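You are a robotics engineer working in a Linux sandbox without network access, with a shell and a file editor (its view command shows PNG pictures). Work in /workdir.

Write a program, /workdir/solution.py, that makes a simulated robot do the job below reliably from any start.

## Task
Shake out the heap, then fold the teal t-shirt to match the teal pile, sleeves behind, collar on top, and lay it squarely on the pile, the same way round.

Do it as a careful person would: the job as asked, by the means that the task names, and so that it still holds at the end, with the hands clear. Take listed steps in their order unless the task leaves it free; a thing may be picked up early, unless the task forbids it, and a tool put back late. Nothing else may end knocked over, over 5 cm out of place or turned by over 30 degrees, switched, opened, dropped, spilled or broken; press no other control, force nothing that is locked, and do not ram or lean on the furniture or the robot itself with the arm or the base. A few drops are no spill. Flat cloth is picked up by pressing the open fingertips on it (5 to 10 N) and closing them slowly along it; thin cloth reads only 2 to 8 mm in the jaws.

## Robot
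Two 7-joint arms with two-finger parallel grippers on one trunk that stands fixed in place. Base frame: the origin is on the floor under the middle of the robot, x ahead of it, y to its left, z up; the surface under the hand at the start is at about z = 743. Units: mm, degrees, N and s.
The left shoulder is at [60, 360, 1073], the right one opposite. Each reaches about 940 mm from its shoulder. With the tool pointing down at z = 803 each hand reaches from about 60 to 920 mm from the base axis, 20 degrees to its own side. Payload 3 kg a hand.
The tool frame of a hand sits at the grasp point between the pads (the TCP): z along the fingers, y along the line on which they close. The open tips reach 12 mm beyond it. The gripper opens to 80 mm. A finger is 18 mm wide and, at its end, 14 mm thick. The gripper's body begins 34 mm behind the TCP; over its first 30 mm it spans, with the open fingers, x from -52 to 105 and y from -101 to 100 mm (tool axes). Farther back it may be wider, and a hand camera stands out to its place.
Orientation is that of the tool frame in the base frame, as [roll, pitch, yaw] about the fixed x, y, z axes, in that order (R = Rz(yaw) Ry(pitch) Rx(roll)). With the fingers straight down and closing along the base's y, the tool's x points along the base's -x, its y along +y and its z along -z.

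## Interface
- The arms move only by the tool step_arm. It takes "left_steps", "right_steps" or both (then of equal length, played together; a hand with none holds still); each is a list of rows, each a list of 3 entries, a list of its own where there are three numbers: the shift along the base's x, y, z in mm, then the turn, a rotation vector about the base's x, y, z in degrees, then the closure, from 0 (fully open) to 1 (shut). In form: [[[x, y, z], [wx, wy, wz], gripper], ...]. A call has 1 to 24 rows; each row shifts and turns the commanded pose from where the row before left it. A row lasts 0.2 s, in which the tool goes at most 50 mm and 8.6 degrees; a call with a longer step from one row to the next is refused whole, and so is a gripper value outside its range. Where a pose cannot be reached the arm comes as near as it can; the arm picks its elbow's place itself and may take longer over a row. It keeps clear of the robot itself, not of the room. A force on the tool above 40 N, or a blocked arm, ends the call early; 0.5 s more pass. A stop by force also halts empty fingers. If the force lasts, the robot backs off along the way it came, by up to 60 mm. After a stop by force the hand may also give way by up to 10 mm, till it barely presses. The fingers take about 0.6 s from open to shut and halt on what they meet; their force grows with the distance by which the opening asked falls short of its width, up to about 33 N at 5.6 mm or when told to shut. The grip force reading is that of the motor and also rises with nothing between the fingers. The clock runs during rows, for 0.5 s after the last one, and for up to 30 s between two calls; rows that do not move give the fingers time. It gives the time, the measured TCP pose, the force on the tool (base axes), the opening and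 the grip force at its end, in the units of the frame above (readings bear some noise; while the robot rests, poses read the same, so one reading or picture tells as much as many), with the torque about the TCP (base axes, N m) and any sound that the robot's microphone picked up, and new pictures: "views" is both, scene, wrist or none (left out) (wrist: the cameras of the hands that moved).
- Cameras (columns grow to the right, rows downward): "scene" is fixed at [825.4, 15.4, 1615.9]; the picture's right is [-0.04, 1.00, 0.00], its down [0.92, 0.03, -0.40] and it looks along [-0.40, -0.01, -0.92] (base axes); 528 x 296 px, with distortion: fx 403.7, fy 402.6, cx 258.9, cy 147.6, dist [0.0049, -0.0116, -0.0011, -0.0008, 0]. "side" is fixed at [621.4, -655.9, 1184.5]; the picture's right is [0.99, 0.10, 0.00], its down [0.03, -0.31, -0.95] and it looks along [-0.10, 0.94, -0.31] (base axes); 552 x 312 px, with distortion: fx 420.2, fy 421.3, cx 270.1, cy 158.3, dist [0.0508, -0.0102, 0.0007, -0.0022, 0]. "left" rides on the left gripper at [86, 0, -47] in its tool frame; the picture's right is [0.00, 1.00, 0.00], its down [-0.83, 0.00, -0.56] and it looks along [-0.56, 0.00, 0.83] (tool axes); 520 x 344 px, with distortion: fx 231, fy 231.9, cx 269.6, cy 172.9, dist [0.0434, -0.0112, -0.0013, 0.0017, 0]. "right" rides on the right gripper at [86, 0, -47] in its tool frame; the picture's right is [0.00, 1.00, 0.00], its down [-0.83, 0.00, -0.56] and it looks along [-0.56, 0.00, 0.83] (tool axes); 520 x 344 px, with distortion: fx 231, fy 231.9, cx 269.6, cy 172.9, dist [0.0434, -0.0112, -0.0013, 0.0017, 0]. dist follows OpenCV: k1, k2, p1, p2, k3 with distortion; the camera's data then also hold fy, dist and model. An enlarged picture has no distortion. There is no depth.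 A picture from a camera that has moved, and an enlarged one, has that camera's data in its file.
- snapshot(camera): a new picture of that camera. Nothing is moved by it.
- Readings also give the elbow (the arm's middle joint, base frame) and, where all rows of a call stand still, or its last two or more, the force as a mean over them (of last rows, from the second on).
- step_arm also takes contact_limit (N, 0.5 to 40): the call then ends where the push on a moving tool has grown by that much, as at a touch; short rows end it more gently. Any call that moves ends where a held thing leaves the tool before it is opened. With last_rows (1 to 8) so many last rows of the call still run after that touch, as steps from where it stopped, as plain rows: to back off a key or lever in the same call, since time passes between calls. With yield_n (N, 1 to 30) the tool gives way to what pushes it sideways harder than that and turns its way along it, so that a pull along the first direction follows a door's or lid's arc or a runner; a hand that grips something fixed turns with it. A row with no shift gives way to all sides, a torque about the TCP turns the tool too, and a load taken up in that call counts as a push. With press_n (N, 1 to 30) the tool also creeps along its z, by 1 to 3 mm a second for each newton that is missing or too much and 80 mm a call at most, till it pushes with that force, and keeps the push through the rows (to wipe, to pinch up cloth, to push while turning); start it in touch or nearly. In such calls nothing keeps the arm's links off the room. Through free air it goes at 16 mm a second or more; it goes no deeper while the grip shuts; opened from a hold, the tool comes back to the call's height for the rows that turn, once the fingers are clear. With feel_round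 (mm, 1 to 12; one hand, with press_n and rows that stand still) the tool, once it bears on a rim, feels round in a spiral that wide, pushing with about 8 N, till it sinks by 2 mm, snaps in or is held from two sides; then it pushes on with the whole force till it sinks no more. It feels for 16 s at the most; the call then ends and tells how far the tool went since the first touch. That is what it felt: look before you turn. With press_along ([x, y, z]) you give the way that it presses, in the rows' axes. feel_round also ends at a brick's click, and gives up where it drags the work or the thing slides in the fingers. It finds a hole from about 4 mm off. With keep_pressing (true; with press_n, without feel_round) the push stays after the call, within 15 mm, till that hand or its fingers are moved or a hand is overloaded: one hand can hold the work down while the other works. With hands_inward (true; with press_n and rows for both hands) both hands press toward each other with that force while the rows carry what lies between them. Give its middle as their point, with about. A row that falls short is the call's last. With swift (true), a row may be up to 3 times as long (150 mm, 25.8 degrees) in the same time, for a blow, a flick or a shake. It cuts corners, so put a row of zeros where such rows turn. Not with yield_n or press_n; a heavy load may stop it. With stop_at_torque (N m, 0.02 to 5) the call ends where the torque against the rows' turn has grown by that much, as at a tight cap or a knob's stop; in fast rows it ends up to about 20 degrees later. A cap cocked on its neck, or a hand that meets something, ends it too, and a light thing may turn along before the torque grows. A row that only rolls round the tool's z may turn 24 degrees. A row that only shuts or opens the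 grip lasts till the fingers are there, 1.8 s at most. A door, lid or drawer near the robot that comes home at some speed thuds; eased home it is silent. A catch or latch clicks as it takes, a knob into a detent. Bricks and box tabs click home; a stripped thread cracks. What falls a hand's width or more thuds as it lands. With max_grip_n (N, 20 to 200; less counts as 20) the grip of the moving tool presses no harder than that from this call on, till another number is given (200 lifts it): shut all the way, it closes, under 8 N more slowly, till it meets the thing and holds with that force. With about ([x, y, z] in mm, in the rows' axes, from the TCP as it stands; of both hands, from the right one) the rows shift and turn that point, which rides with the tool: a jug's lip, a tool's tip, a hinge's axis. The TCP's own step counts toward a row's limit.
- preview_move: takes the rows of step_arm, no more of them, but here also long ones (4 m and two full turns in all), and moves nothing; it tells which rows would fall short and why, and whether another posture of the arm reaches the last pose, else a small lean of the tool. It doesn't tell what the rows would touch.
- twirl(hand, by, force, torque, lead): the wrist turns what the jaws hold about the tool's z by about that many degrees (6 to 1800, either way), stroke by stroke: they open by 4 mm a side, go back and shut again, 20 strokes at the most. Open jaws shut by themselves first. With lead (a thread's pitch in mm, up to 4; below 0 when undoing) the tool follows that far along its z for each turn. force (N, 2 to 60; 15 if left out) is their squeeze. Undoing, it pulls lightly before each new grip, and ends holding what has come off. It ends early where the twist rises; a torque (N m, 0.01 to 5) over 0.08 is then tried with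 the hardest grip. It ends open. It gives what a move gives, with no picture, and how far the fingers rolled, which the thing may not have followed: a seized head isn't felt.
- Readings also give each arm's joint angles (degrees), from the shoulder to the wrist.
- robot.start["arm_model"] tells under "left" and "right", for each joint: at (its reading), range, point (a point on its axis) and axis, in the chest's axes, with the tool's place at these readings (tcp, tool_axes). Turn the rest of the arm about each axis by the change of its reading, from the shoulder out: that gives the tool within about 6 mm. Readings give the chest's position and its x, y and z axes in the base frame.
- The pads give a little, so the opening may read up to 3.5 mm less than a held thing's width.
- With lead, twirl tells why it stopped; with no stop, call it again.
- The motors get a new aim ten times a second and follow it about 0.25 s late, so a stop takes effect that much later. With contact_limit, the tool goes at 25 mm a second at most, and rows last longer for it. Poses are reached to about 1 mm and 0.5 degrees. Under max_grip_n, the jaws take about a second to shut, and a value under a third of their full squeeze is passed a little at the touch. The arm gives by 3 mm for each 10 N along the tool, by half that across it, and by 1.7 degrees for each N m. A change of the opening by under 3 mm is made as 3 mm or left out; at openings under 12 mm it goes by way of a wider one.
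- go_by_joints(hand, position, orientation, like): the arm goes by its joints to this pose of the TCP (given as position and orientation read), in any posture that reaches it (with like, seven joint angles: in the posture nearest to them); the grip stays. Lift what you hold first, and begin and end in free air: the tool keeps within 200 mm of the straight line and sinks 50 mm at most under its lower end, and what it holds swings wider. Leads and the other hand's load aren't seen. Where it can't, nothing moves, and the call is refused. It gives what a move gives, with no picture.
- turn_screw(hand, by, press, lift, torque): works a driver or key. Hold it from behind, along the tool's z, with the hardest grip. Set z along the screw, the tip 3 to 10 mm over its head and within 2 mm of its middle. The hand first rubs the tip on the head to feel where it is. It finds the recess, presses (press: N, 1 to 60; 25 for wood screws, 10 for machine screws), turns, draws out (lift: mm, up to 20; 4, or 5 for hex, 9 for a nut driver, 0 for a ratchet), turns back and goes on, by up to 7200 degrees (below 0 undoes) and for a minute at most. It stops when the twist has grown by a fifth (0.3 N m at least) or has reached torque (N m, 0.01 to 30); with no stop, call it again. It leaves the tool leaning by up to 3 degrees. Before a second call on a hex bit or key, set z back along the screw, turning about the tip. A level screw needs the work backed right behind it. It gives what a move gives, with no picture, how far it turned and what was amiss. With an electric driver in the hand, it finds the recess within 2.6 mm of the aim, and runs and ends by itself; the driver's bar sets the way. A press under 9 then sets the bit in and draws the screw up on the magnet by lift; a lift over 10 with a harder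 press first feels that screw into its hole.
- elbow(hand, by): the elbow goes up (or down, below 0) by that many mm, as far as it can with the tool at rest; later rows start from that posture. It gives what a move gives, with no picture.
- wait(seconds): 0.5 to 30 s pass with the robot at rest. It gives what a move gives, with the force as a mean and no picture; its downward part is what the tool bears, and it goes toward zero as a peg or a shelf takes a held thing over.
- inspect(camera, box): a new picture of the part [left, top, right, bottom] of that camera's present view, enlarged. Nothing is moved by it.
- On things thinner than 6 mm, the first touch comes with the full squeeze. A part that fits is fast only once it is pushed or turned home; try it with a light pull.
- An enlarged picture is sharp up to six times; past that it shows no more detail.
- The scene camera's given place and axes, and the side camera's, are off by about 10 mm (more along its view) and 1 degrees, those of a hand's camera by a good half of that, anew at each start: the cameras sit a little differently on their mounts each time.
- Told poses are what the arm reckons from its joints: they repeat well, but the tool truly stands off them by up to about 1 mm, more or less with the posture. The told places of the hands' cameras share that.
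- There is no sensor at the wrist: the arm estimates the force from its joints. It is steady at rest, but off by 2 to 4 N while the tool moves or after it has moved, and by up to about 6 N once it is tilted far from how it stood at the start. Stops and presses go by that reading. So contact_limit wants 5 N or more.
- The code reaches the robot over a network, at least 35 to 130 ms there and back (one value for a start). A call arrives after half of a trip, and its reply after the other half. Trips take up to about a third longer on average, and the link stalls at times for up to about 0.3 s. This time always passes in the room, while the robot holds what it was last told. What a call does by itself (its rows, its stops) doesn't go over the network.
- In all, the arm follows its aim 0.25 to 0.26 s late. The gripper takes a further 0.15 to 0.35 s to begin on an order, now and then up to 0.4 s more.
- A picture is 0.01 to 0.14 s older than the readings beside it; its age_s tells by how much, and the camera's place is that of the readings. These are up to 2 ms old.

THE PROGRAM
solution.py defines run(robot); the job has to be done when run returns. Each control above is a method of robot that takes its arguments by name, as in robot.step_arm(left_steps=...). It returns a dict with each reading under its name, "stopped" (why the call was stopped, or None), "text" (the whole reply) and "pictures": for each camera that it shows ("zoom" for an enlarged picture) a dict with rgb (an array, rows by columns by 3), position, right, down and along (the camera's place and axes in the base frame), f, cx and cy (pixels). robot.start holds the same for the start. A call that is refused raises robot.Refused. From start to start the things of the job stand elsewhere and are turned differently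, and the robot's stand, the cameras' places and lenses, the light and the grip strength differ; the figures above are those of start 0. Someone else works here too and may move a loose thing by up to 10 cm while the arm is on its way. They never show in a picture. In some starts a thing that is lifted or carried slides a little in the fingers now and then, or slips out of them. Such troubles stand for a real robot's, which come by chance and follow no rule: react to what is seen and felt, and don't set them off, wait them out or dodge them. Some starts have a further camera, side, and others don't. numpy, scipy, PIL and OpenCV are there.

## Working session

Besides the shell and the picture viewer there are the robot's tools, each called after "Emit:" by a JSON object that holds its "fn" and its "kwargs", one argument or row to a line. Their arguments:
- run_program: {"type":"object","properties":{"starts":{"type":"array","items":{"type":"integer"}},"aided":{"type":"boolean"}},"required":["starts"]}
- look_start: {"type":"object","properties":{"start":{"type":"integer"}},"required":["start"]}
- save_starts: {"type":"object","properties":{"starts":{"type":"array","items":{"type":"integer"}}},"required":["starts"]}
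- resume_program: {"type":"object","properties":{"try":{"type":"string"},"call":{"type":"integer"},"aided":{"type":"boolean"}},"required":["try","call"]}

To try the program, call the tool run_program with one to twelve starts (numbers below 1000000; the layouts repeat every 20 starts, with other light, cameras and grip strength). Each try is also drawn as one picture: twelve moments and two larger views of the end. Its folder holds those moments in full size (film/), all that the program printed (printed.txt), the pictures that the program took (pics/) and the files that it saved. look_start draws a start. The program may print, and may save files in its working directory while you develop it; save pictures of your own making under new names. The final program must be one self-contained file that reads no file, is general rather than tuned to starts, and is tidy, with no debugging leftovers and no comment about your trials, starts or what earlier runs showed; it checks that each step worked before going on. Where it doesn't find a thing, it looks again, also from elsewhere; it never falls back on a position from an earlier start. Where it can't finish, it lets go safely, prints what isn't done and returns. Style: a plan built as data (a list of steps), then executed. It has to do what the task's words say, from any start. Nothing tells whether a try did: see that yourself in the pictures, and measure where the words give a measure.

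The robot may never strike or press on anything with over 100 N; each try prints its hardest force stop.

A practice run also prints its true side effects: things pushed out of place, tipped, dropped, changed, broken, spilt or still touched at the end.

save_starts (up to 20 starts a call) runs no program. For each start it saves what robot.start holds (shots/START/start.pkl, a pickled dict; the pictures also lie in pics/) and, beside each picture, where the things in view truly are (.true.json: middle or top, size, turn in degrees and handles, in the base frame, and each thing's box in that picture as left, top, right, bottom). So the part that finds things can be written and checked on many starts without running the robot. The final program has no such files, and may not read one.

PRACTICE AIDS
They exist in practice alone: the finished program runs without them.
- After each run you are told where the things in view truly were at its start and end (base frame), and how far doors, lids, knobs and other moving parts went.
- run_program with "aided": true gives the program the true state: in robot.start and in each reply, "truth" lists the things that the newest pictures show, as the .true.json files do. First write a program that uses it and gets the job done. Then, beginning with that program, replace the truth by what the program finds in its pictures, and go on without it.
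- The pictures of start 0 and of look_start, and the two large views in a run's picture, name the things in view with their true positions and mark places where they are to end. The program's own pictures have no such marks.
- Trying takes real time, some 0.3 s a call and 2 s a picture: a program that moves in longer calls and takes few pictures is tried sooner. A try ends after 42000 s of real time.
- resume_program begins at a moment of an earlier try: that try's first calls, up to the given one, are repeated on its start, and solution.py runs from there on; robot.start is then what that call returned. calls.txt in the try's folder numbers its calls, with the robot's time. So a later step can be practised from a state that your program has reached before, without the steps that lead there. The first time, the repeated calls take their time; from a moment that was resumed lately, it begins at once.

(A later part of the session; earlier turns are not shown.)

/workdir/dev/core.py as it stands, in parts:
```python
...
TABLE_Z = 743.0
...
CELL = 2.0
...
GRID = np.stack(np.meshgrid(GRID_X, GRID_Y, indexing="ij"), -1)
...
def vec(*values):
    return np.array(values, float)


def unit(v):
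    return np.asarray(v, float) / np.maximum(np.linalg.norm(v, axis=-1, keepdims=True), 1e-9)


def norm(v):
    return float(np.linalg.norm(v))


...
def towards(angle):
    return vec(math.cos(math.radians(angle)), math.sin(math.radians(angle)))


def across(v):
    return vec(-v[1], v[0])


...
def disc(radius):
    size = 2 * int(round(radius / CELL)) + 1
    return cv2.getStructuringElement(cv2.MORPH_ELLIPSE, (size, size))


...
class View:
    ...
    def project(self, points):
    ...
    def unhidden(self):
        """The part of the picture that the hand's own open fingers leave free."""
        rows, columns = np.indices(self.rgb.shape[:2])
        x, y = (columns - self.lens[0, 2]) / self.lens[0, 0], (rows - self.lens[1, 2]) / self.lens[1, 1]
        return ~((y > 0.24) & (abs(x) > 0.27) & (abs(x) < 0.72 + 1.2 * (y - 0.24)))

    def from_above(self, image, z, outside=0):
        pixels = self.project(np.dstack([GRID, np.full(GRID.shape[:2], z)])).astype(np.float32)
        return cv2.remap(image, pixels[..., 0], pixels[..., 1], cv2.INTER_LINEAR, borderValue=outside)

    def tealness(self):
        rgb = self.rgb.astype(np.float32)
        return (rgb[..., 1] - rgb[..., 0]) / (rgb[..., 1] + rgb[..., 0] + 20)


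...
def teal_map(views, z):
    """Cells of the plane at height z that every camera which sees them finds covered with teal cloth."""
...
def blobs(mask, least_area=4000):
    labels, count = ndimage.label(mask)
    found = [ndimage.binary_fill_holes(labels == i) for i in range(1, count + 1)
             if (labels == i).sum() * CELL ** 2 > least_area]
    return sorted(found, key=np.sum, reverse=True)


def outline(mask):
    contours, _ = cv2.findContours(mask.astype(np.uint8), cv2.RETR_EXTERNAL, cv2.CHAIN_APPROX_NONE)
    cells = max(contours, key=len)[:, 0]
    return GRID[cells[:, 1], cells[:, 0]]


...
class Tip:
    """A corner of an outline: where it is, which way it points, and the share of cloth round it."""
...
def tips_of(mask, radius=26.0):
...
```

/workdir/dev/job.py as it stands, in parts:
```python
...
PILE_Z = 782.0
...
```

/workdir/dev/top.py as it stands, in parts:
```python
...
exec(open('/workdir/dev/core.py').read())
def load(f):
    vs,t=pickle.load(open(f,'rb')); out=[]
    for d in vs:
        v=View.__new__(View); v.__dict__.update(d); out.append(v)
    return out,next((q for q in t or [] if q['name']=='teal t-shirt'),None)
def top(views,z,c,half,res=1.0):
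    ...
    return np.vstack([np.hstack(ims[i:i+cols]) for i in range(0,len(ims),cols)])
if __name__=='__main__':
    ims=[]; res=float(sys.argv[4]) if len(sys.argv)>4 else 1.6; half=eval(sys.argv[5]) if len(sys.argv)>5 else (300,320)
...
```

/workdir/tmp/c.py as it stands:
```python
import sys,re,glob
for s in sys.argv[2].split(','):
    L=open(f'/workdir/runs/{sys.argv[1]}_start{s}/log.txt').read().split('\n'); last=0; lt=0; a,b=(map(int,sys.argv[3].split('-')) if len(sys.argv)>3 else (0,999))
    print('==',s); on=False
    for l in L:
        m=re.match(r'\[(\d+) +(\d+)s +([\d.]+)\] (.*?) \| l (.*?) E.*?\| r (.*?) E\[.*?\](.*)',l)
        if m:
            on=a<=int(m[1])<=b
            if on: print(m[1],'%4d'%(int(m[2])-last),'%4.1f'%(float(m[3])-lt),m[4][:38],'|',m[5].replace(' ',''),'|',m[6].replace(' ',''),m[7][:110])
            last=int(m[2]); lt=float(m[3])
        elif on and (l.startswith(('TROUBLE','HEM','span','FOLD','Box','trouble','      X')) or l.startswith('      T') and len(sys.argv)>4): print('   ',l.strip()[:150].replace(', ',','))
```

```bash
cd /workdir; python3 tmp/c.py 019 6 | cut -c1-175
```

```text
== 6
1    9  1.9 survey/views_from n2 c0.6 swift | [590,150,1189.8]F[1.3,-0.5,0.2]o80.0 | [589,-290,1190.7]F[-0.4,0.0,-3.6]o80.0  
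4   15  2.9 survey/views_from n5 c0.0 swift | [600,300,1059.8]F[-0.5,-0.6,-0.4]o80.0 | [600,-281,1060.1]F[2.0,-2.5,-0.5]o80.0  
7   12  2.5 survey/views_from n4 c0.0 swift | [520,200,1020.0]F[1.2,-1.6,0.8]o80.0 | [520,-199,1019.4]F[0.1,-1.9,-0.6]o80.0  
    Box(middle=array([616.46337891,288.82931519]),along=array([ 0.97780241,-0.20952909]),length=215.99905395507812,width=183.17283630371094) {'left':
10   16  3.5 look_at_pile/views_from n3 c1.9 swift | [662,290,1039.4]F[1.3,-2.0,0.5]o80.0 | [600,-300,1129.2]F[-0.6,0.8,-1.9]o80.0  
    Box(middle=array([618.38446045,288.56860352]),along=array([ 0.97717638,-0.21242959]),length=218.8481903076172,width=184.43458557128906)
    trouble 0.04612894708577642
13   17  3.3 spread/pinch n5 c1.1 swift | [613,48,960.4]F[-0.3,-1.5,1.2]o33.6 | [722,-123,959.6]F[-0.9,-2.7,-0.8]o33.6  
14   54  1.7 spread/pinch n5 c0.0  | [612,48,762.5]F[1.1,-0.2,2.0]o33.6 | [722,-122,762.2]F[-1.0,-0.3,0.4]o33.6  
15  491  3.8 spread/pinch n3 c0.0 press_n max_grip_ | [613,47,759.9]F[-1.7,-1.4,6.4]o3.2 | [724,-122,758.7]F[0.7,0.7,7.1]o3.2  
16  229  2.5 spread n5 c0.0 swift | [571,53,1196.9]F[0.3,-1.5,-0.2]o2.9 | [569,-191,1195.3]F[-2.1,-1.0,-1.4]o3.2  
17  248  3.9 spread/stretch n7 c0.0 contact_limit | [570,112,1198.3]F[0.4,-1.0,1.1]o2.9 | [569,-252,1200.6]F[0.1,-0.2,-1.4]o3.2  
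18  212  3.0 spread/stretch n7 c0.0 contact_limit | [569,159,1199.3]F[-0.2,-4.1,0.3]o2.6 | [570,-300,1200.5]F[-1.2,2.1,-0.8]o3.2  stopped in row 7 (left hand): the force on th
19  231  3.1 spread n11 c0.0 swift | [791,125,1182.8]F[-0.1,-3.4,-0.8]o2.6 | [790,-325,1184.1]F[-0.9,1.0,-0.8]o3.2  
20  213  2.8 spread n9 c0.0 swift | [365,114,770.4]F[1.5,-0.5,1.5]o2.6 | [365,-312,770.2]F[-1.0,-0.2,-0.8]o2.9  
21  128  2.0 spread/let_go n4 c0.0  | [365,113,895.6]F[0.4,-1.7,0.7]o33.6 | [365,-312,895.3]F[-2.2,-1.7,-2.7]o34.2  
    span 447.10039207127664
22    9  2.1 look/views_from n6 c0.0 swift | [570,60,1170.3]F[-0.3,-1.5,0.3]o80.0 | [570,-240,1170.2]F[0.0,-1.1,-1.2]o80.0  
23    4  1.5 views_from/untwist n0 c0.0 hand like | [570,60,1170.7]F[0.2,-2.1,1.7]o80.0 | [570,-240,1170.2]F[-1.4,-1.1,-1.2]o80.0  
26    9  1.6 look/views_from n2 c0.0 swift | [700,60,1119.5]F[-0.5,-0.9,0.6]o80.0 | [700,-240,1119.7]F[-0.2,2.1,1.5]o80.0  
    HEM OP
    trouble 0.0
29   19  4.8 spread/pinch n8 c1.8 swift | [602,64,960.1]F[-0.9,-1.4,0.4]o44.1 | [602,-216,960.0]F[-0.8,0.1,0.8]o44.1  
30    6  2.1 pinch/untwist n0 c0.0 hand like | [602,64,960.4]F[-0.2,-0.7,0.3]o33.6 | [601,-216,960.0]F[-2.5,-1.4,-2.6]o33.1  
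31   27  1.6 spread/pinch n5 c0.0  | [602,64,762.2]F[0.4,-1.6,0.4]o33.6 | [602,-216,762.1]F[-0.9,-0.1,-0.2]o33.1  
32  261  3.6 spread/pinch n3 c0.0 press_n max_grip_ | [604,63,757.6]F[1.9,-2.7,6.1]o3.2 | [603,-215,757.9]F[-0.5,0.3,6.9]o2.3  
33  221  3.0 lay_hem/spread n11 c0.1 swift | [698,-69,1196.5]F[0.6,-1.5,-0.4]o3.2 | [441,-72,1195.8]F[-0.2,-1.3,-0.1]o2.3  
34   96  2.0 spread/stretch n4 c0.0 contact_limit | [721,-70,1197.7]F[-2.6,-1.0,0.1]o3.2 | [416,-70,1198.6]F[1.6,0.4,-0.6]o2.3  stopped in row 4 (right hand): the force on the
35   91  2.1 spread/untwist n0 c0.4 hand like | [720,-70,1197.7]F[-2.9,-1.9,-1.3]o3.2 | [416,-70,1198.6]F[1.9,-0.4,-0.5]o2.3  
36  182  3.2 lay_hem/spread n12 c0.0 swift | [647,167,1184.7]F[-0.5,-0.6,-1.3]o3.2 | [354,165,1185.5]F[0.4,-1.3,1.5]o2.3  
37  246  4.2 lay_hem/spread n13 c0.1 swift | [638,-266,769.4]F[-0.3,-1.0,0.4]o3.2 | [361,-266,769.4]F[1.3,-1.2,-0.6]o2.0  
38  101  1.8 spread/let_go n4 c0.0  | [639,-266,893.7]F[1.5,-1.6,-0.6]o34.2 | [360,-265,894.4]F[0.3,-0.9,-1.5]o34.2  
    span 292.29999999999995
39   15  3.1 look/views_from n10 c0.1 swift | [570,59,1170.5]F[-0.7,-2.0,0.7]o80.0 | [570,-240,1169.9]F[-0.7,-0.8,-2.6]o80.0  
42   10  1.8 look/views_from n2 c0.0 swift | [701,61,1120.2]F[0.3,-0.4,1.1]o80.0 | [699,-240,1119.3]F[1.2,0.5,-0.5]o80.0  
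    FOLD 1 [ 518.5 -293. ] [-0.04958262  0.99877003] [306.   4.] [-0.99784544 -0.06560849] 158.1563011321727
    trouble 0.0
45   18  3.7 fold_side/pinch n5 c0.9 swift | [326,6,960.1]F[-0.8,-0.4,1.7]o36.8 | [377,-279,959.8]F[1.9,-1.0,0.2]o37.1  
46   47  2.1 fold_side/pinch n6 c0.0  | [326,5,759.7]F[0.7,-0.9,1.9]o29.9 | [378,-280,758.7]F[-0.3,-0.5,-2.2]o29.0  
47  319  3.3 fold_side/pinch n3 c0.0 press_n max_gr | [326,5,757.0]F[0.8,-1.0,6.7]o3.2 | [378,-282,756.6]F[1.6,-2.3,7.7]o4.1  
48  217  1.9 fold_side n6 c0.0 swift | [486,14,771.0]F[-0.1,-1.5,1.9]o3.2 | [462,-275,771.3]F[-1.7,-0.2,-0.8]o4.1  
49  167  2.0 fold_side/let_go n4 c0.0  | [486,13,895.4]F[0.8,-1.8,0.8]o34.2 | [462,-276,895.6]F[-0.6,-1.0,-1.2]o33.9  
50    8  1.7 look/views_from n5 c0.0 swift | [570,60,1169.5]F[0.5,-1.5,1.2]o79.8 | [570,-241,1169.5]F[-1.2,-0.7,-1.8]o80.0  
51   12  4.7 views_from/untwist n0 c0.0 hand like | [570,60,1169.0]F[-0.3,-2.3,1.1]o79.8 | [570,-241,1169.1]F[0.0,0.3,-0.5]o80.0  
54   10  2.2 look/views_from n2 c0.0 swift | [700,61,1121.1]F[0.4,-1.1,-0.1]o79.8 | [700,-240,1119.6]F[-1.6,2.0,-0.1]o80.0  
    FOLD -1 [ 518.5 -293. ] [-0.04958262  0.99877003] [694.  60.] [0.82644752 0.56301376] 143.6563419148828
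    trouble 0.0
57   20  5.8 fold_side/pinch n5 c0.6 swift | [678,49,958.6]F[0.0,-1.6,0.8]o31.9 | [642,-267,959.5]F[-0.1,-0.9,-0.5]o31.9  
58   79  2.2 fold_side/pinch n5 c0.0  | [678,49,760.8]F[1.1,-0.5,0.4]o28.7 | [643,-267,761.0]F[1.0,-2.0,0.2]o29.0  
59  256  2.9 fold_side/pinch n3 c0.0 press_n max_gr | [678,49,759.0]F[-0.3,-1.0,6.0]o4.3 | [644,-267,758.0]F[-2.2,-1.4,6.6]o3.8  
60  194  2.1 fold_side n6 c0.0 swift | [519,40,770.6]F[0.5,-1.5,0.4]o4.3 | [586,-270,768.9]F[0.4,-1.2,-1.5]o3.8  
61  407  6.3 fold_side/let_go n4 c0.0  | [519,41,894.0]F[0.7,-0.6,0.0]o34.2 | [585,-270,893.6]F[0.7,-2.3,-1.8]o33.9  
62    7  1.9 look/views_from n5 c0.0 swift | [570,60,1169.6]F[-0.7,-0.6,0.9]o80.0 | [571,-240,1169.9]F[-1.3,0.5,-1.4]o80.0  
65    8  1.6 look/views_from n2 c0.0 swift | [700,60,1119.2]F[1.1,-1.1,0.6]o80.0 | [700,-239,1119.4]F[-1.3,-0.7,-1.6]o80.0  
    Box(middle=array([507.6769104 ,-91.18463135]),along=array([-0.05547002, 0.99846035]),length=435.4427490234375,width=188.71209716796875)
    trouble 0.0
68   15  3.9 fold_hem/pinch n5 c0.9 swift | [443,-301,960.6]F[-0.6,-1.8,-0.4]o44.1 | [595,-292,958.7]F[-1.0,-0.1,-1.1]o44.1  
69  110  2.4 fold_hem/pinch n5 c0.0  | [443,-301,762.4]F[2.0,-1.6,1.3]o44.1 | [595,-292,766.8]F[-2.9,0.1,-0.4]o44.1  
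70  374  4.2 fold_hem/pinch n3 c0.0 press_n max_gri | [445,-301,757.2]F[0.4,-0.7,7.6]o2.6 | [593,-291,761.1]F[-0.8,4.1,10.8]o4.3  
71  390  4.1 fold_hem n14 c0.4 swift | [425,14,779.2]F[1.4,-1.4,1.1]o2.6 | [576,22,778.0]F[-1.4,-0.5,0.6]o4.3  
72  446  6.3 fold_hem/let_go n4 c0.0  | [425,15,867.3]F[0.9,-1.2,-0.1]o33.6 | [577,22,903.9]F[-0.8,-1.5,-0.5]o34.2  
    X ['left hand out of reach,approached as far as the arm can: row 4 (row 4: the arm would meet the other arm; short by 37.0 mm and 0.0 degrees)']
73    7  2.0 look/views_from n4 c0.1 swift | [570,59,1170.1]F[0.7,-1.8,-0.5]o79.5 | [570,-240,1170.2]F[-1.9,0.3,-0.4]o80.0  
74    4  1.8 views_from/untwist n0 c0.0 hand like | [569,59,1169.9]F[0.4,-1.9,0.7]o79.5 | [570,-240,1170.4]F[-1.7,-0.5,-0.1]o80.0  
77    9  1.4 look/views_from n2 c0.0 swift | [699,60,1119.9]F[0.5,-1.9,0.0]o79.5 | [699,-240,1120.4]F[-1.2,-1.3,-0.9]o80.0  
    Box(middle=array([502.35751343,-56.65340424]),along=array([-0.03701166, 0.99931483]),length=223.7738800048828,width=193.79441833496094)
80   11  2.7 look_at_pile/views_from n3 c0.4 swift | [664,287,1040.5]F[-0.2,-2.8,-0.6]o79.5 | [601,-301,1129.5]F[-1.0,1.8,0.1]o80.0  
    Box(middle=array([618.33935547,288.36099243]),along=array([ 0.97717635,-0.21242972]),length=218.8481903076172,width=184.0097198486328)
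    trouble 0.1482706297747427
83   15  4.3 onto_pile/pinch n5 c1.0 swift | [576,29,959.8]F[-0.2,-2.1,0.4]o60.3 | [422,23,959.8]F[-1.6,-2.5,1.7]o60.0  
84   33  1.7 onto_pile/pinch n5 c0.0  | [576,29,773.2]F[1.0,-1.7,1.4]o60.3 | [422,24,770.3]F[-0.3,-1.9,-0.8]o60.0  
85  418  5.0 onto_pile/pinch n3 c0.0 press_n max_gr | [571,25,761.6]F[0.2,-1.7,7.2]o4.9 | [427,21,759.2]F[-1.5,-0.5,8.2]o5.8  
86  318  4.1 onto_pile n10 c0.3 swift | [606,3,1025.9]F[-0.3,-0.6,0.3]o4.6 | [574,-137,1026.5]F[-1.5,0.8,-0.1]o5.5  
87  180  2.6 onto_pile n5 c0.1 swift | [516,384,1022.3]F[-0.9,-0.9,0.8]o4.6 | [482,244,1023.0]F[-0.3,-1.1,-1.1]o5.5  
88  301  4.0 onto_pile n10 c0.5 swift | [722,340,813.2]F[0.9,-1.9,1.8]o4.6 | [690,199,812.7]F[-0.2,1.0,1.8]o5.5  
89  126  2.6 onto_pile/let_go n4 c0.0  | [722,341,937.1]F[1.3,-1.5,0.5]o33.6 | [690,199,937.1]F[-1.3,-0.2,-1.0]o34.5  
90    8  2.1 look_at_pile/views_from n6 c0.0 swift | [663,288,1039.5]F[-0.1,-1.6,1.1]o79.5 | [600,-300,1129.1]F[0.3,0.0,-1.7]o79.5  
93   10  2.8 views_from n5 c0.0 swift | [600,301,1059.4]F[0.0,-1.2,0.5]o79.5 | [600,-280,1059.4]F[-1.0,-2.7,-0.6]o79.5  
```

```bash
cd /workdir; for s in 14 16 2; do ls runs/019_start$s | tr '\n' ' '; python3 tmp/c.py 019 $s | tail -4 | cut -c1-175; cat runs/019_start$s/printed.txt | tail -3; done; for s in 0 1 3 4 5 8 9 10 14 16 2; do python3 tmp/c.py 019 $s | awk '$2>380 && $2<9999 {printf "%s %s %s %s; ", $2,$3,$4,$5}'; echo; done
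```

```text
L01_survey.pkl L02_pile.pkl L03_op0.pkl L04_op1.pkl L05_side1.pkl log.txt pics printed.txt solution.py 56   14  3.7 fold_side/pinch n2 c1.0 swift | [710,31,959.7]F[-1.0,0.3,0.0]o37.4 | [648,-257,958.5]F[0.2,1.4,-0.8]o36.7  
57  109  3.1 fold_side/pinch n5 c0.0  | [711,32,761.0]F[-0.3,0.6,0.5]o29.2 | [648,-258,762.3]F[0.3,0.1,-0.5]o28.8  
58  236  3.5 fold_side/pinch n3 c0.0 press_n max_gr | [711,31,756.7]F[-1.1,0.1,7.2]o3.2 | [650,-258,758.5]F[-0.1,-0.9,7.3]o3.2  
59  283  1.8 fold_side n6 c0.0 swift | [507,22,769.6]F[1.4,0.9,3.7]o3.2 | [596,-260,769.0]F[0.6,1.1,1.5]o3.2  
L01_survey.pkl L02_pile.pkl L03_op0.pkl L04_op1.pkl L05_side1.pkl log.txt pics printed.txt solution.py     FOLD -1 [ 519.5 -284.5] [-0.02602067  0.99966141] [696.  52.] [0.91967064 0.3926906 ] 137.5596602522426
    trouble 0.0
58   15  3.0 fold_side/pinch n5 c0.3 swift | [677,45,959.9]F[0.1,0.9,1.6]o30.2 | [638,-262,959.9]F[0.0,-1.5,1.1]o29.9  
59   56  1.7 fold_side/pinch n5 c0.0  | [677,44,761.4]F[0.8,1.0,0.6]o30.2 | [638,-262,762.0]F[0.3,-0.7,1.7]o29.9  
L01_survey.pkl L02_pile.pkl L03_op0.pkl L04_op1.pkl L05_op2.pkl log.txt pics printed.txt solution.py 54   10  2.1 look/views_from n2 c0.0 swift | [699,60,1120.4]F[-1.0,0.2,-2.2]o79.9 | [700,-240,1119.7]F[0.7,-0.3,-1.3]o79.9  
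    trouble 3.2071425407884533
57   21  5.4 spread/pinch n8 c1.2 swift | [706,-17,959.8]F[-0.4,-0.9,0.9]o33.1 | [591,-75,959.8]F[-0.5,-1.0,-0.3]o33.8  
58  108  1.7 spread/pinch n5 c0.0  | [706,-17,763.7]F[-0.2,-0.2,2.0]o33.1 | [592,-74,764.1]F[-0.2,-0.9,5.8]o33.6  
448 3.1 spread/pinch n3; 494.70142095715505   ; 492.7001585099811   ; 
390 3.5 spread/pinch n3; 421.2007386881976   ; 497 6.2 fold_side/let_go n4; 408 4.7 fold_hem n14; 
434 3.5 spread/pinch n3; 442.10009909710436   ; 384 4.5 fold_hem n14; 
450.10009738150893   ; 562.45227051,-141.89881897]),along=array([-0.02272141, 0.99974184]),length=401.26055908203125,width=218.21690368652344)  ; 411 4.2 fold_hem n13; 
503 3.2 spread/pinch n3; 413 6.9 spread/let_go n4; 435.34160860863494   ; 447.10069701537157   ; 485 5.3 onto_pile n12; 
446.30088369978074   ; 495 6.0 spread/pinch n3; 497.70062781989975   ; 482.50081900842184   ; 523.4   ; 
444.6000109505036   ; 454.0005257507764   ; 
490 3.3 spread/pinch n3; 457.1023982032068   ; 434 4.6 fold_hem n14; 459 6.9 fold_hem/let_go n4; 
510 4.0 spread/pinch n3; 437.60004448398354   ; 405 3.5 fold_side/pinch n3; 545 7.0 fold_side/let_go n4; 
499.20035211255475   ; 
515 3.8 spread/pinch n3; 414.4002931518692   ; 404 5.0 lay_hem/spread n11; 
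```

```bash
cd /workdir; for s in 0 1 3 6 14 16 4 8 9 2 5 10; do ls runs/019_start$s | grep op | tr '\n' ' '; echo; done; python3 dev/top.py 019 0,1,3,6,14,16,4,8,9,2,5,10 'op' 2.45 '(290,330)'
```

```text
L03_op0.pkl L04_op1.pkl L05_op2.pkl L06_op3.pkl 
L03_op0.pkl L04_op1.pkl 
L03_op0.pkl L04_op1.pkl 
L03_op0.pkl L04_op1.pkl 
L03_op0.pkl L04_op1.pkl 
L03_op0.pkl L04_op1.pkl 
L03_op0.pkl L04_op1.pkl 
L03_op0.pkl L04_op1.pkl L05_op2.pkl L06_op3.pkl L07_op4.pkl L08_op5.pkl 
L03_op0.pkl L04_op1.pkl L05_op2.pkl L06_op3.pkl L07_op4.pkl L08_op5.pkl 
L03_op0.pkl L04_op1.pkl L05_op2.pkl 
L03_op0.pkl L04_op1.pkl L05_op2.pkl L06_op3.pkl 
L03_op0.pkl L04_op1.pkl 
```

View /workdir/v/t.png

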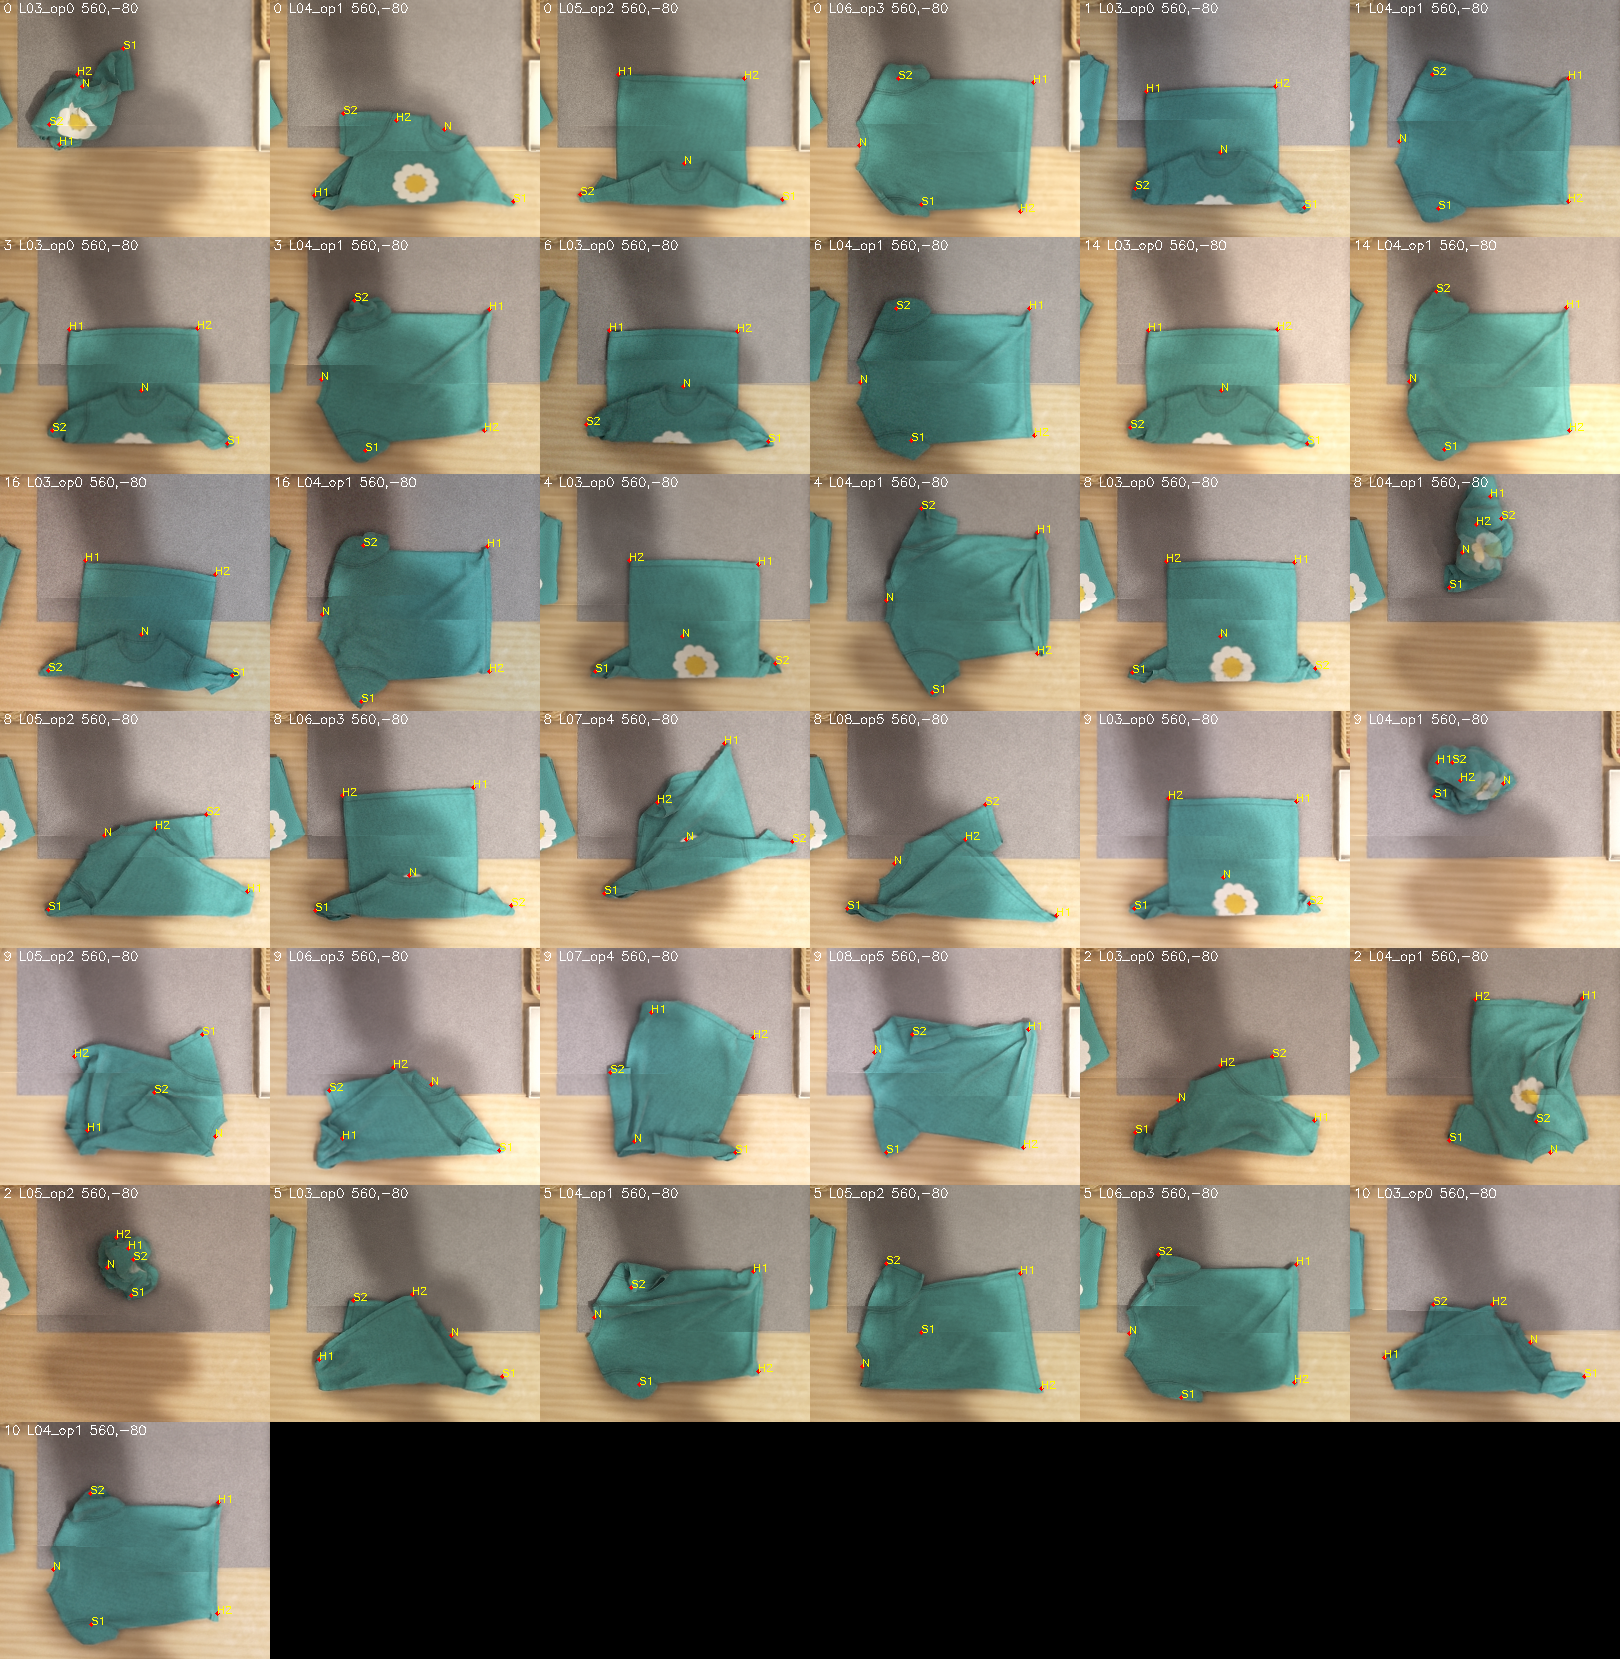

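```bash
cd /workdir; mkdir -p dev/old; cp dev/core.py dev/moves.py dev/job.py dev/c1.py dev/old/
cat > dev/sight.py <<'E'


# ---------------------------------------------------------------- what the pictures show

class Trouble(Exception):
    pass


@dataclass(frozen=True)
class Frame:
    """A place on the table and a direction; `along` points from the hem's end to the collar's."""
    origin: np.ndarray
    along: np.ndarray

    def point(self, ahead, aside):
        return self.origin + ahead * self.along + aside * across(self.along)

    def local(self, xy):
        return (xy - self.origin) @ self.along, (xy - self.origin) @ across(self.along)


@dataclass(frozen=True)
class Box(Frame):
    """A rectangle about its middle."""
    length: float
    width: float

    @classmethod
    def round(cls, mask, rough_along=(1.0, 0.0)):
        middle, size, angle = cv2.minAreaRect(outline(mask).astype(np.float32))
        quarter = int(np.argmax([towards(angle + 90 * i) @ rough_along for i in range(4)]))
        return cls(vec(*middle), towards(angle + 90 * quarter), size[quarter % 2] + CELL, size[1 - quarter % 2] + CELL)

    def covers(self, xy, margin=0.0):
        ahead, aside = self.local(xy)
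        return (abs(ahead) < self.length / 2 + margin) & (abs(aside) < self.width / 2 + margin)


def closed(mask, radius):
    return cv2.morphologyEx(mask.astype(np.uint8), cv2.MORPH_CLOSE, disc(radius)).astype(bool)


def opened(mask, radius):
    return cv2.morphologyEx(mask.astype(np.uint8), cv2.MORPH_OPEN, disc(radius)).astype(bool)


def yellow_map(views, z):
    found = np.zeros(GRID.shape[:2], bool)
    for view in views:
        rgb = view.rgb.astype(np.float32)
        warm = rgb[..., :2].min(-1)
        found |= view.from_above((warm - rgb[..., 2]) / (warm + rgb[..., 2] + 20) * view.unhidden(), z) > 0.37
    return opened(found, 4)


def find_pile(views):
    """The teal thing with a flower that fills its rectangle best. The flower lies at the end opposite the collar."""
    yellow, found = yellow_map(views, PILE_Z - 12), []
    for blob in blobs(closed(teal_map(views, PILE_Z - 12), 12), 15000):
        flower = yellow & Box.round(blob).covers(GRID)
        if flower.sum() > 150:
            box = Box.round(blob, Box.round(blob).origin - GRID[flower].mean(0))
            hull = cv2.convexHull(outline(blob).astype(np.float32))
            found.append((cv2.contourArea(hull) / (box.length * box.width), box))
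    return max(found, key=lambda entry: entry[0])[1] if found else None


def stitch_depth(views, a, b, inward):
    """By how many per cent a line of stitches, a little inside the edge from a to b, darkens the cloth."""
    points = a + np.linspace(0.15, 0.85, 40)[:, None, None] * (b - a) + np.arange(-24.0, 45.0)[:, None] * inward
    deepest = 0.0
    for view in views:
        pixels = view.project(np.dstack([points, np.full(points.shape[:2], TABLE_Z + 3)])).astype(np.float32)
        free, teal, green = (cv2.remap(image.astype(np.float32), pixels[..., 0], pixels[..., 1], cv2.INTER_LINEAR)
                             for image in (view.unhidden(), view.tealness(), view.rgb[..., 1]))
        seen = free.min(1) > 0.99
        if seen.sum() >= 15:
            edge = np.argmax(teal[seen] > 0.5 * np.median(teal[seen, -15:]), 1)
            edge = np.clip(ndimage.median_filter(edge, 5), 0, 42)
            profile = np.median(np.take_along_axis(np.log(green[seen] + 5), edge[:, None] + np.arange(26), 1), 0)
            deepest = max(deepest, 100 * (np.minimum(profile[5:14], profile[15:24]) - profile[10:19]).max())
    return deepest


class Sight:
    """The shirt as the hand cameras show it from above."""

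    def __init__(self, views, pile):
        found = blobs(closed(teal_map(views, TABLE_Z + 3) & ~pile.covers(GRID, 22), 8))
        if not found:
            raise Trouble("the shirt is not in view")
        self.views, self.mask = views, found[0]
        self.cells, self.shape = GRID[self.mask], closed(self.mask, 16)
        self.tips = tips_of(self.shape)
        self.flower = GRID[yellow_map(views, TABLE_Z + 3) & closed(self.mask, 50)]

    def flank(self, frame, side, ahead, window=8.0):
        """How far the cloth reaches to one side of the frame's axis there."""
        along, aside = frame.local(self.cells)
        return (side * aside[abs(along - ahead) < window]).max(initial=0.0) + CELL / 2

    def end(self, frame, way, aside, window=8.0):
        """Where the cloth ends along the frame's axis, forward (way 1) or backward (-1)."""
        along, sideways = frame.local(self.cells)
        near = abs(sideways - aside) < window
        return way * ((way * along[near if near.any() else ...]).max() + CELL / 2)

    def corner(self, frame, side, from_end, from_side):
        """The point that lies so far inside the cloth's backward end and its side."""
        end = self.end(frame, -1, side * (self.flank(frame, side, self.end(frame, -1, 0) + 40) - 20), 12)
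        aside = side * (self.flank(frame, side, end + from_end, 5) - from_side)
        return frame.point(self.end(frame, -1, aside, 5) + from_end, aside)

    def hem(self):
        """The middle of the hem and the way into the shirt, if the hem lies open."""
        edge, found = outline(self.shape), []
        for a, b in itertools.combinations(self.tips, 2):
            width = norm(a.xy - b.xy)
            bulge = cdist(np.linspace(a.xy, b.xy, 20), edge).min(1).max()
            if 250 < width < 340 and bulge < 22:
                inward = across(unit(a.xy - b.xy))
                frame = Frame((a.xy + b.xy) / 2, inward * np.sign(inward @ (self.cells.mean(0) - a.xy)))
                square = max(abs(self.flank(frame, side, ahead) - width / 2) for side in (1, -1) for ahead in (50, 100, 150))
                found.append((stitch_depth(self.views, a.xy, b.xy, frame.along) + 4 * (square < 25) + (width > 280), frame))
        score, frame = max(found, key=lambda entry: entry[0], default=(0, None))
        return frame if score > 5.5 else None

    def face_up(self, hem):
        ahead, aside = hem.local(self.flower)
        return ((abs(ahead - 240) < 70) & (abs(aside) < 90)).sum() > 230

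    def neck(self, frame):
        along = frame.local(self.cells)[0]
        return self.cells[along > along.max() - 30].mean(0)

    def sleeve(self, frame, side):
        """The sleeve's outermost tip."""
        along, aside = frame.local(self.cells)
        xy = self.cells[np.argmax(np.where(along > 200, side * aside + 0.35 * along, -np.inf))]
        return Tip(xy, unit(xy - self.cells[np.linalg.norm(self.cells - xy, axis=1) < 35].mean(0)), 0.0)

    def tip_pairs(self, held_before):
        """Pairs of tips to lift by, the best first. A tip that hung lowest goes well with one that was held."""
        def worth(pair):
            apart = norm(pair[0].xy - pair[1].xy)
            plain = apart - 250 * (pair[0].filled + pair[1].filled)
            if len(held_before) < 2:
                return plain
            line = Frame(held_before[0], unit(held_before[1] - held_before[0]))
            old, new = sorted(pair, key=lambda tip: abs(line.local(tip.xy)[1]))
            if apart < 170 or min(norm(old.xy - xy) for xy in held_before) > 55:
                return plain - 1000
            return plain + 3 * abs(line.local(new.xy)[1])

        edge = outline(self.shape)
        flanks = [Tip(edge[np.argmax(side * edge[:, 1])], vec(0, side), 0.5) for side in (1, -1)]
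        return sorted(itertools.combinations(self.tips, 2), key=worth, reverse=True)[:4] + [flanks]
E
cat > tmp/lib.py <<'E'
import sys,glob,pickle,re,os
log=print; PILE_Z=782.0
for f in ('core','moves','sight'): exec(open(f'/workdir/dev/{f}.py').read())
src=open('/workdir/dev/top.py').read(); exec(src[src.index('def load'):src.index("if __name__")])
_P={}
def pile_of(f):
    d=os.path.dirname(f)
    if d not in _P: _P[d]=find_pile(load(sorted(glob.glob(d+'/L*_pile.pkl'))[0])[0])
    return _P[d]
def sight_of(f):
    views,t=load(f); return Sight(views,pile_of(f)),t
E
cat > tmp/h3.py <<'E'
exec(open('/workdir/tmp/lib.py').read())
for f in sorted(glob.glob('/workdir/runs/019*/L*op*.pkl')):
    S,t=sight_of(f); C=np.array(t['own_corners'])[:,:2]; hem=S.hem(); N=np.array(t['neck'][:2])
    name=lambda p:min(zip(np.linalg.norm(np.vstack([C,N])-p,axis=1).round().astype(int).tolist(),['H1','H2','S1','S2','N']))[::-1]
    if hem is None:
        near=[p for p in C if p[0]<420]; held=[c for c in (np.array([365,114.]),np.array([365,-312.]))]
        print(f[18:-4],'no hem',[name(p.xy) for p in S.tip_pairs(held)[0]],[name(p.xy) for p in S.tip_pairs([])[0]]); continue
    up=hem.along@across(C[1]-C[0])>0
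    n=S.neck(hem); ax=Frame(hem.origin,unit(n-hem.origin))
    print(f[18:-4],'hem err',round(norm(hem.origin-C[:2].mean(0))),'up',int(up),int(S.face_up(hem)),len(S.flower),'L',round(S.end(ax,1,0,80)),'neck',round(hem.local(n)[1]),round(ax.local(N)[1]),
      [[round(S.flank(ax,sd,a)) for a in (20,100,200,300,350)]+[round(S.end(ax,1,sd*97))] for sd in (1,-1)],[name(S.corner(hem,sd,17,12))[1] for sd in (1,-1)])
E
python3 tmp/h3.py | sed 's/, /,/g'
```

```text
start0/L03_op0 no hem [('S1',7),('H1',16)] [('S1',7),('H1',16)]
start0/L04_op1 no hem [('S1',6),('S2',13)] [('S1',6),('H1',8)]
start0/L05_op2 hem err 2 up 0 0 0 L 316 neck 5 7 [[159,157,158,252,1,318],[157,161,156,252,1,312]] [16,21]
start0/L06_op3 hem err 1 up 0 0 0 L 420 neck 7 21 [[145,157,166,185,162,404],[160,160,155,183,183,395]] [25,20]
start1/L03_op0 hem err 3 up 0 0 0 L 375 neck 179 -65 [[56,128,68,39,41,156],[207,299,212,62,10,273]] [21,19]
start1/L04_op1 hem err 5 up 0 0 0 L 418 neck 7 -8 [[153,153,157,187,193,399],[145,143,159,201,193,397]] [23,24]
start10/L03_op0 no hem [('S1',5),('S2',9)] [('S1',5),('H1',4)]
start10/L04_op1 hem err 14 up 0 0 0 L 424 neck 30 -3 [[141,139,145,179,180,404],[142,149,153,205,167,393]] [17,22]
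start14/L03_op0 hem err 5 up 0 0 0 L 301 neck 62 -14 [[139,138,113,173,1,303],[177,195,262,1,1,244]] [21,21]
start14/L04_op1 hem err 6 up 0 0 0 L 403 neck 9 -1 [[156,159,159,189,193,400],[146,150,157,227,194,390]] [9,26]
start16/L03_op0 hem err 5 up 0 0 0 L 294 neck -21 7 [[164,167,244,1,1,280],[162,159,148,223,1,296]] [20,23]
start16/L04_op1 hem err 3 up 0 0 0 L 420 neck 26 -23 [[155,155,152,187,206,387],[145,154,166,209,194,386]] [16,22]
start2/L03_op0 no hem [('S2',10),('S1',39)] [('H1',9),('S1',39)]
start2/L04_op1 hem err 6 up 1 1 382 L 401 neck -27 68 [[134,116,113,152,146,369],[138,143,136,174,184,385]] [21,19]
start2/L05_op2 no hem [('H2',29),('S1',10)] [('H2',29),('S1',10)]
start3/L03_op0 hem err 3 up 0 0 0 L 342 neck 99 -34 [[86,135,94,119,130,346],[187,213,250,8,1,235]] [19,22]
start3/L04_op1 hem err 5 up 0 0 0 L 419 neck 26 7 [[145,156,161,208,199,403],[141,144,149,191,162,389]] [14,28]
start4/L03_op0 hem err 2 up 1 0 53 L 303 neck -43 6 [[169,183,244,1,1,258],[153,145,125,196,1,305]] [18,19]
start4/L04_op1 no hem [('H2',19),('S2',8)] [('S1',10),('H1',10)]
start5/L03_op0 hem err 228 up 0 0 0 L 364 neck -171 -11 [[130,85,55,32,22,79],[32,142,167,95,68,308]] [20,24]
start5/L04_op1 hem err 8 up 0 0 0 L 426 neck 34 -35 [[134,135,135,171,156,400],[132,136,140,162,154,387]] [17,4]
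start5/L05_op2 hem err 1 up 0 0 0 L 434 neck 0 11 [[155,130,110,91,82,298],[157,156,160,233,195,405]] [16,13]
start5/L06_op3 hem err 1 up 0 0 0 L 421 neck 16 3 [[152,158,157,171,154,391],[141,145,148,186,158,386]] [13,20]
start6/L03_op0 hem err 0 up 0 0 0 L 312 neck 82 -16 [[101,135,100,146,1,334],[181,201,254,1,1,234]] [20,20]
start6/L04_op1 hem err 2 up 0 0 0 L 426 neck 12 -2 [[158,158,158,194,177,408],[145,151,157,205,197,403]] [20,24]
start8/L03_op0 hem err 2 up 1 0 0 L 300 neck -23 -10 [[162,173,182,1,1,283],[156,151,141,228,1,304]] [20,21]
start8/L04_op1 no hem [('H1',53),('S1',9)] [('H1',53),('S1',9)]
start8/L05_op2 no hem [('S2',8),('S1',8)] [('H1',13),('S1',8)]
start8/L06_op3 hem err 2 up 1 0 0 L 329 neck 39 -38 [[159,152,135,174,194,330],[169,176,189,108,1,298]] [18,20]
start8/L07_op4 no hem [('H1',11),('S1',3)] [('H1',11),('S1',3)]
start8/L08_op5 no hem [('S2',11),('S1',4)] [('H1',9),('S1',4)]
start9/L03_op0 hem err 1 up 1 0 0 L 298 neck -42 8 [[167,180,227,1,1,263],[153,146,130,209,1,298]] [16,20]
start9/L04_op1 no hem [('N',27),('H1',40)] [('N',27),('H1',40)]
start9/L05_op2 no hem [('S1',12),('H1',54)] [('N',47),('H2',10)]
start9/L06_op3 no hem [('S1',9),('H2',5)] [('S1',9),('S2',13)]
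start9/L07_op4 no hem [('H2',2),('N',52)] [('H2',2),('N',52)]
start9/L08_op5 hem err 8 up 0 0 0 L 402 neck -14 -38 [[155,148,143,200,188,368],[155,138,131,134,134,388]] [19,8]
```

```bash
cd /workdir; python3 - <<'E'
s=open('dev/sight.py').read()
s=s.replace("self.flower = GRID[yellow_map(views, TABLE_Z + 3) & closed(self.mask, 50)]","self.flower = GRID[yellow_map(views, TABLE_Z + 3) & hull_of(self.mask)]")
s=s.replace('''def yellow_map(''','''def hull_of(mask):
    corners = cv2.convexHull(np.argwhere(mask)[:, ::-1].astype(np.int32))
    return cv2.fillConvexPoly(np.zeros(mask.shape, np.uint8), corners, 1).astype(bool)


def yellow_map(''')
s=s.replace('''            hull = cv2.convexHull(outline(blob).astype(np.float32))
            found.append((cv2.contourArea(hull) / (box.length * box.width), box))''','''            found.append((hull_of(blob).sum() / (box.length * box.width), box))''')
s=s.replace("points = a + np.linspace(0.15, 0.85, 40)","points = a + np.linspace(0.0, 1.0, 30)")
open('dev/sight.py','w').write(s)
E
cat > tmp/h4.py <<'E'
exec(open('/workdir/tmp/lib.py').read())
for f in sorted(glob.glob('/workdir/runs/019*/L*op*.pkl')):
    S,t=sight_of(f); C=np.array(t['own_corners'])[:,:2]; edge=outline(S.shape)
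    for a,b in itertools.combinations(S.tips,2):
        width=norm(a.xy-b.xy); bulge=cdist(np.linspace(a.xy,b.xy,20),edge).min(1).max()
        if not(250<width<340 and bulge<22): continue
        inward=across(unit(a.xy-b.xy)); fr=Frame((a.xy+b.xy)/2,inward*np.sign(inward@(S.cells.mean(0)-a.xy)))
        sq=[round(max(abs(S.flank(fr,side,ahead)-width/2) for ahead in (50,100,150))) for side in (1,-1)]
        hem=max(min(norm(p.xy-c) for p in(a,b)) for c in C[:2])
        ah,asd=fr.local(S.flower)
        print(f[18:-4],'HEM' if hem<40 else '   ',round(width),round(bulge),'%.2f %.2f'%(a.filled,b.filled),sq,[round(float(stitch_depth(S.views,fr.point(0,p),fr.point(0,q),fr.along)),1) for p,q in((-110,110),(-115,0),(0,115))],len(S.flower),round(ah.mean()) if len(ah) else '')
E
python3 tmp/h4.py
```

```text
start0/L04_op1     260 14 0.15 0.19 [206, 105] [6.9, 3.3, 2.2] 377 47
start0/L05_op2 HEM 304 3 0.32 0.33 [8, 7] [17.5, 15.8, 17.4] 0 
start0/L06_op3 HEM 313 8 0.19 0.32 [8, 4] [11.7, 11.2, 12.2] 0 
start0/L06_op3     314 13 0.19 0.44 [86, 23] [1.5, 3.9, 0.3] 0 
start1/L03_op0     263 17 0.31 0.43 [152, 85] [0.0, 2.6, 1.9] 0 
start1/L03_op0 HEM 310 6 0.31 0.32 [4, 9] [12.8, 14.8, 13.8] 0 
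start1/L04_op1 HEM 304 6 0.26 0.22 [7, 21] [10.7, 9.3, 6.6] 0 
start10/L04_op1     259 21 0.41 0.25 [140, 31] [1.4, 5.2, 0.0] 0 
start10/L04_op1 HEM 280 4 0.25 0.27 [17, 2] [4.5, 3.5, 10.3] 0 
start10/L04_op1     332 21 0.25 0.41 [67, 31] [1.3, 2.0, 0.0] 0 
start14/L03_op0 HEM 314 8 0.32 0.32 [1, 11] [18.6, 14.5, 15.8] 0 
start14/L04_op1     268 14 0.44 0.36 [121, 18] [2.8, 0.3, 0.5] 0 
start14/L04_op1 HEM 292 7 0.36 0.27 [17, 3] [8.3, 8.7, 7.9] 0 
start16/L03_op0 HEM 320 9 0.29 0.29 [5, 7] [14.8, 14.5, 14.6] 0 
start16/L03_op0     270 9 0.23 0.43 [81, 219] [1.9, 1.0, 1.9] 0 
start16/L04_op1 HEM 302 8 0.29 0.24 [12, 6] [13.0, 10.6, 6.1] 0 
start16/L04_op1     262 22 0.43 0.38 [26, 132] [0.8, 1.1, 0.0] 0 
start2/L03_op0     252 17 0.43 0.36 [116, 122] [1.5, 6.6, 0.0] 0 
start2/L04_op1 HEM 272 17 0.16 0.30 [41, 15] [6.2, 10.1, 0.0] 382 237
start3/L03_op0 HEM 306 6 0.33 0.32 [6, 15] [16.6, 15.6, 14.3] 0 
start3/L03_op0     263 21 0.28 0.42 [38, 168] [1.1, 0.3, 0.5] 0 
start3/L04_op1     252 16 0.43 0.31 [139, 30] [2.2, 4.2, 2.0] 0 
start3/L04_op1 HEM 288 8 0.31 0.22 [24, 7] [6.4, 4.4, 5.1] 0 
start4/L03_op0 HEM 304 4 0.35 0.31 [11, 5] [10.7, 12.6, 14.7] 395 254
start4/L04_op1 HEM 298 16 0.25 0.26 [8, 9] [0.0, 0.0, 0.0] 0 
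start5/L03_op0     313 18 0.31 0.34 [153, 98] [3.9, 15.4, 0.0] 0 
start5/L04_op1 HEM 256 7 0.28 0.32 [21, 4] [8.8, 5.9, 17.9] 0 
start5/L05_op2 HEM 305 7 0.25 0.30 [34, 7] [11.3, 9.4, 13.1] 0 
start5/L06_op3 HEM 298 6 0.30 0.23 [16, 10] [4.9, 5.4, 3.1] 0 
start6/L03_op0 HEM 306 5 0.32 0.30 [4, 12] [15.6, 16.7, 17.6] 0 
start6/L04_op1 HEM 306 8 0.29 0.20 [8, 7] [6.3, 6.1, 5.4] 0 
start8/L03_op0 HEM 304 7 0.32 0.31 [12, 6] [13.0, 13.2, 14.5] 467 257
start8/L05_op2     298 22 0.33 0.41 [12, 144] [0.0, 1.5, 1.6] 0 
start8/L05_op2     278 22 0.39 0.28 [164, 109] [3.7, 1.2, 4.5] 0 
start8/L06_op3 HEM 313 5 0.33 0.32 [7, 8] [13.4, 16.4, 13.8] 0 
start9/L03_op0 HEM 304 5 0.33 0.31 [12, 8] [12.1, 14.2, 12.8] 413 255
start9/L05_op2     322 15 0.25 0.34 [38, 34] [0.0, 0.0, 0.0] 0 
start9/L07_op4     290 17 0.27 0.34 [22, 39] [1.3, 0.9, 2.4] 0 
start9/L08_op5 HEM 311 14 0.27 0.33 [15, 21] [9.1, 12.0, 6.2] 0 
```

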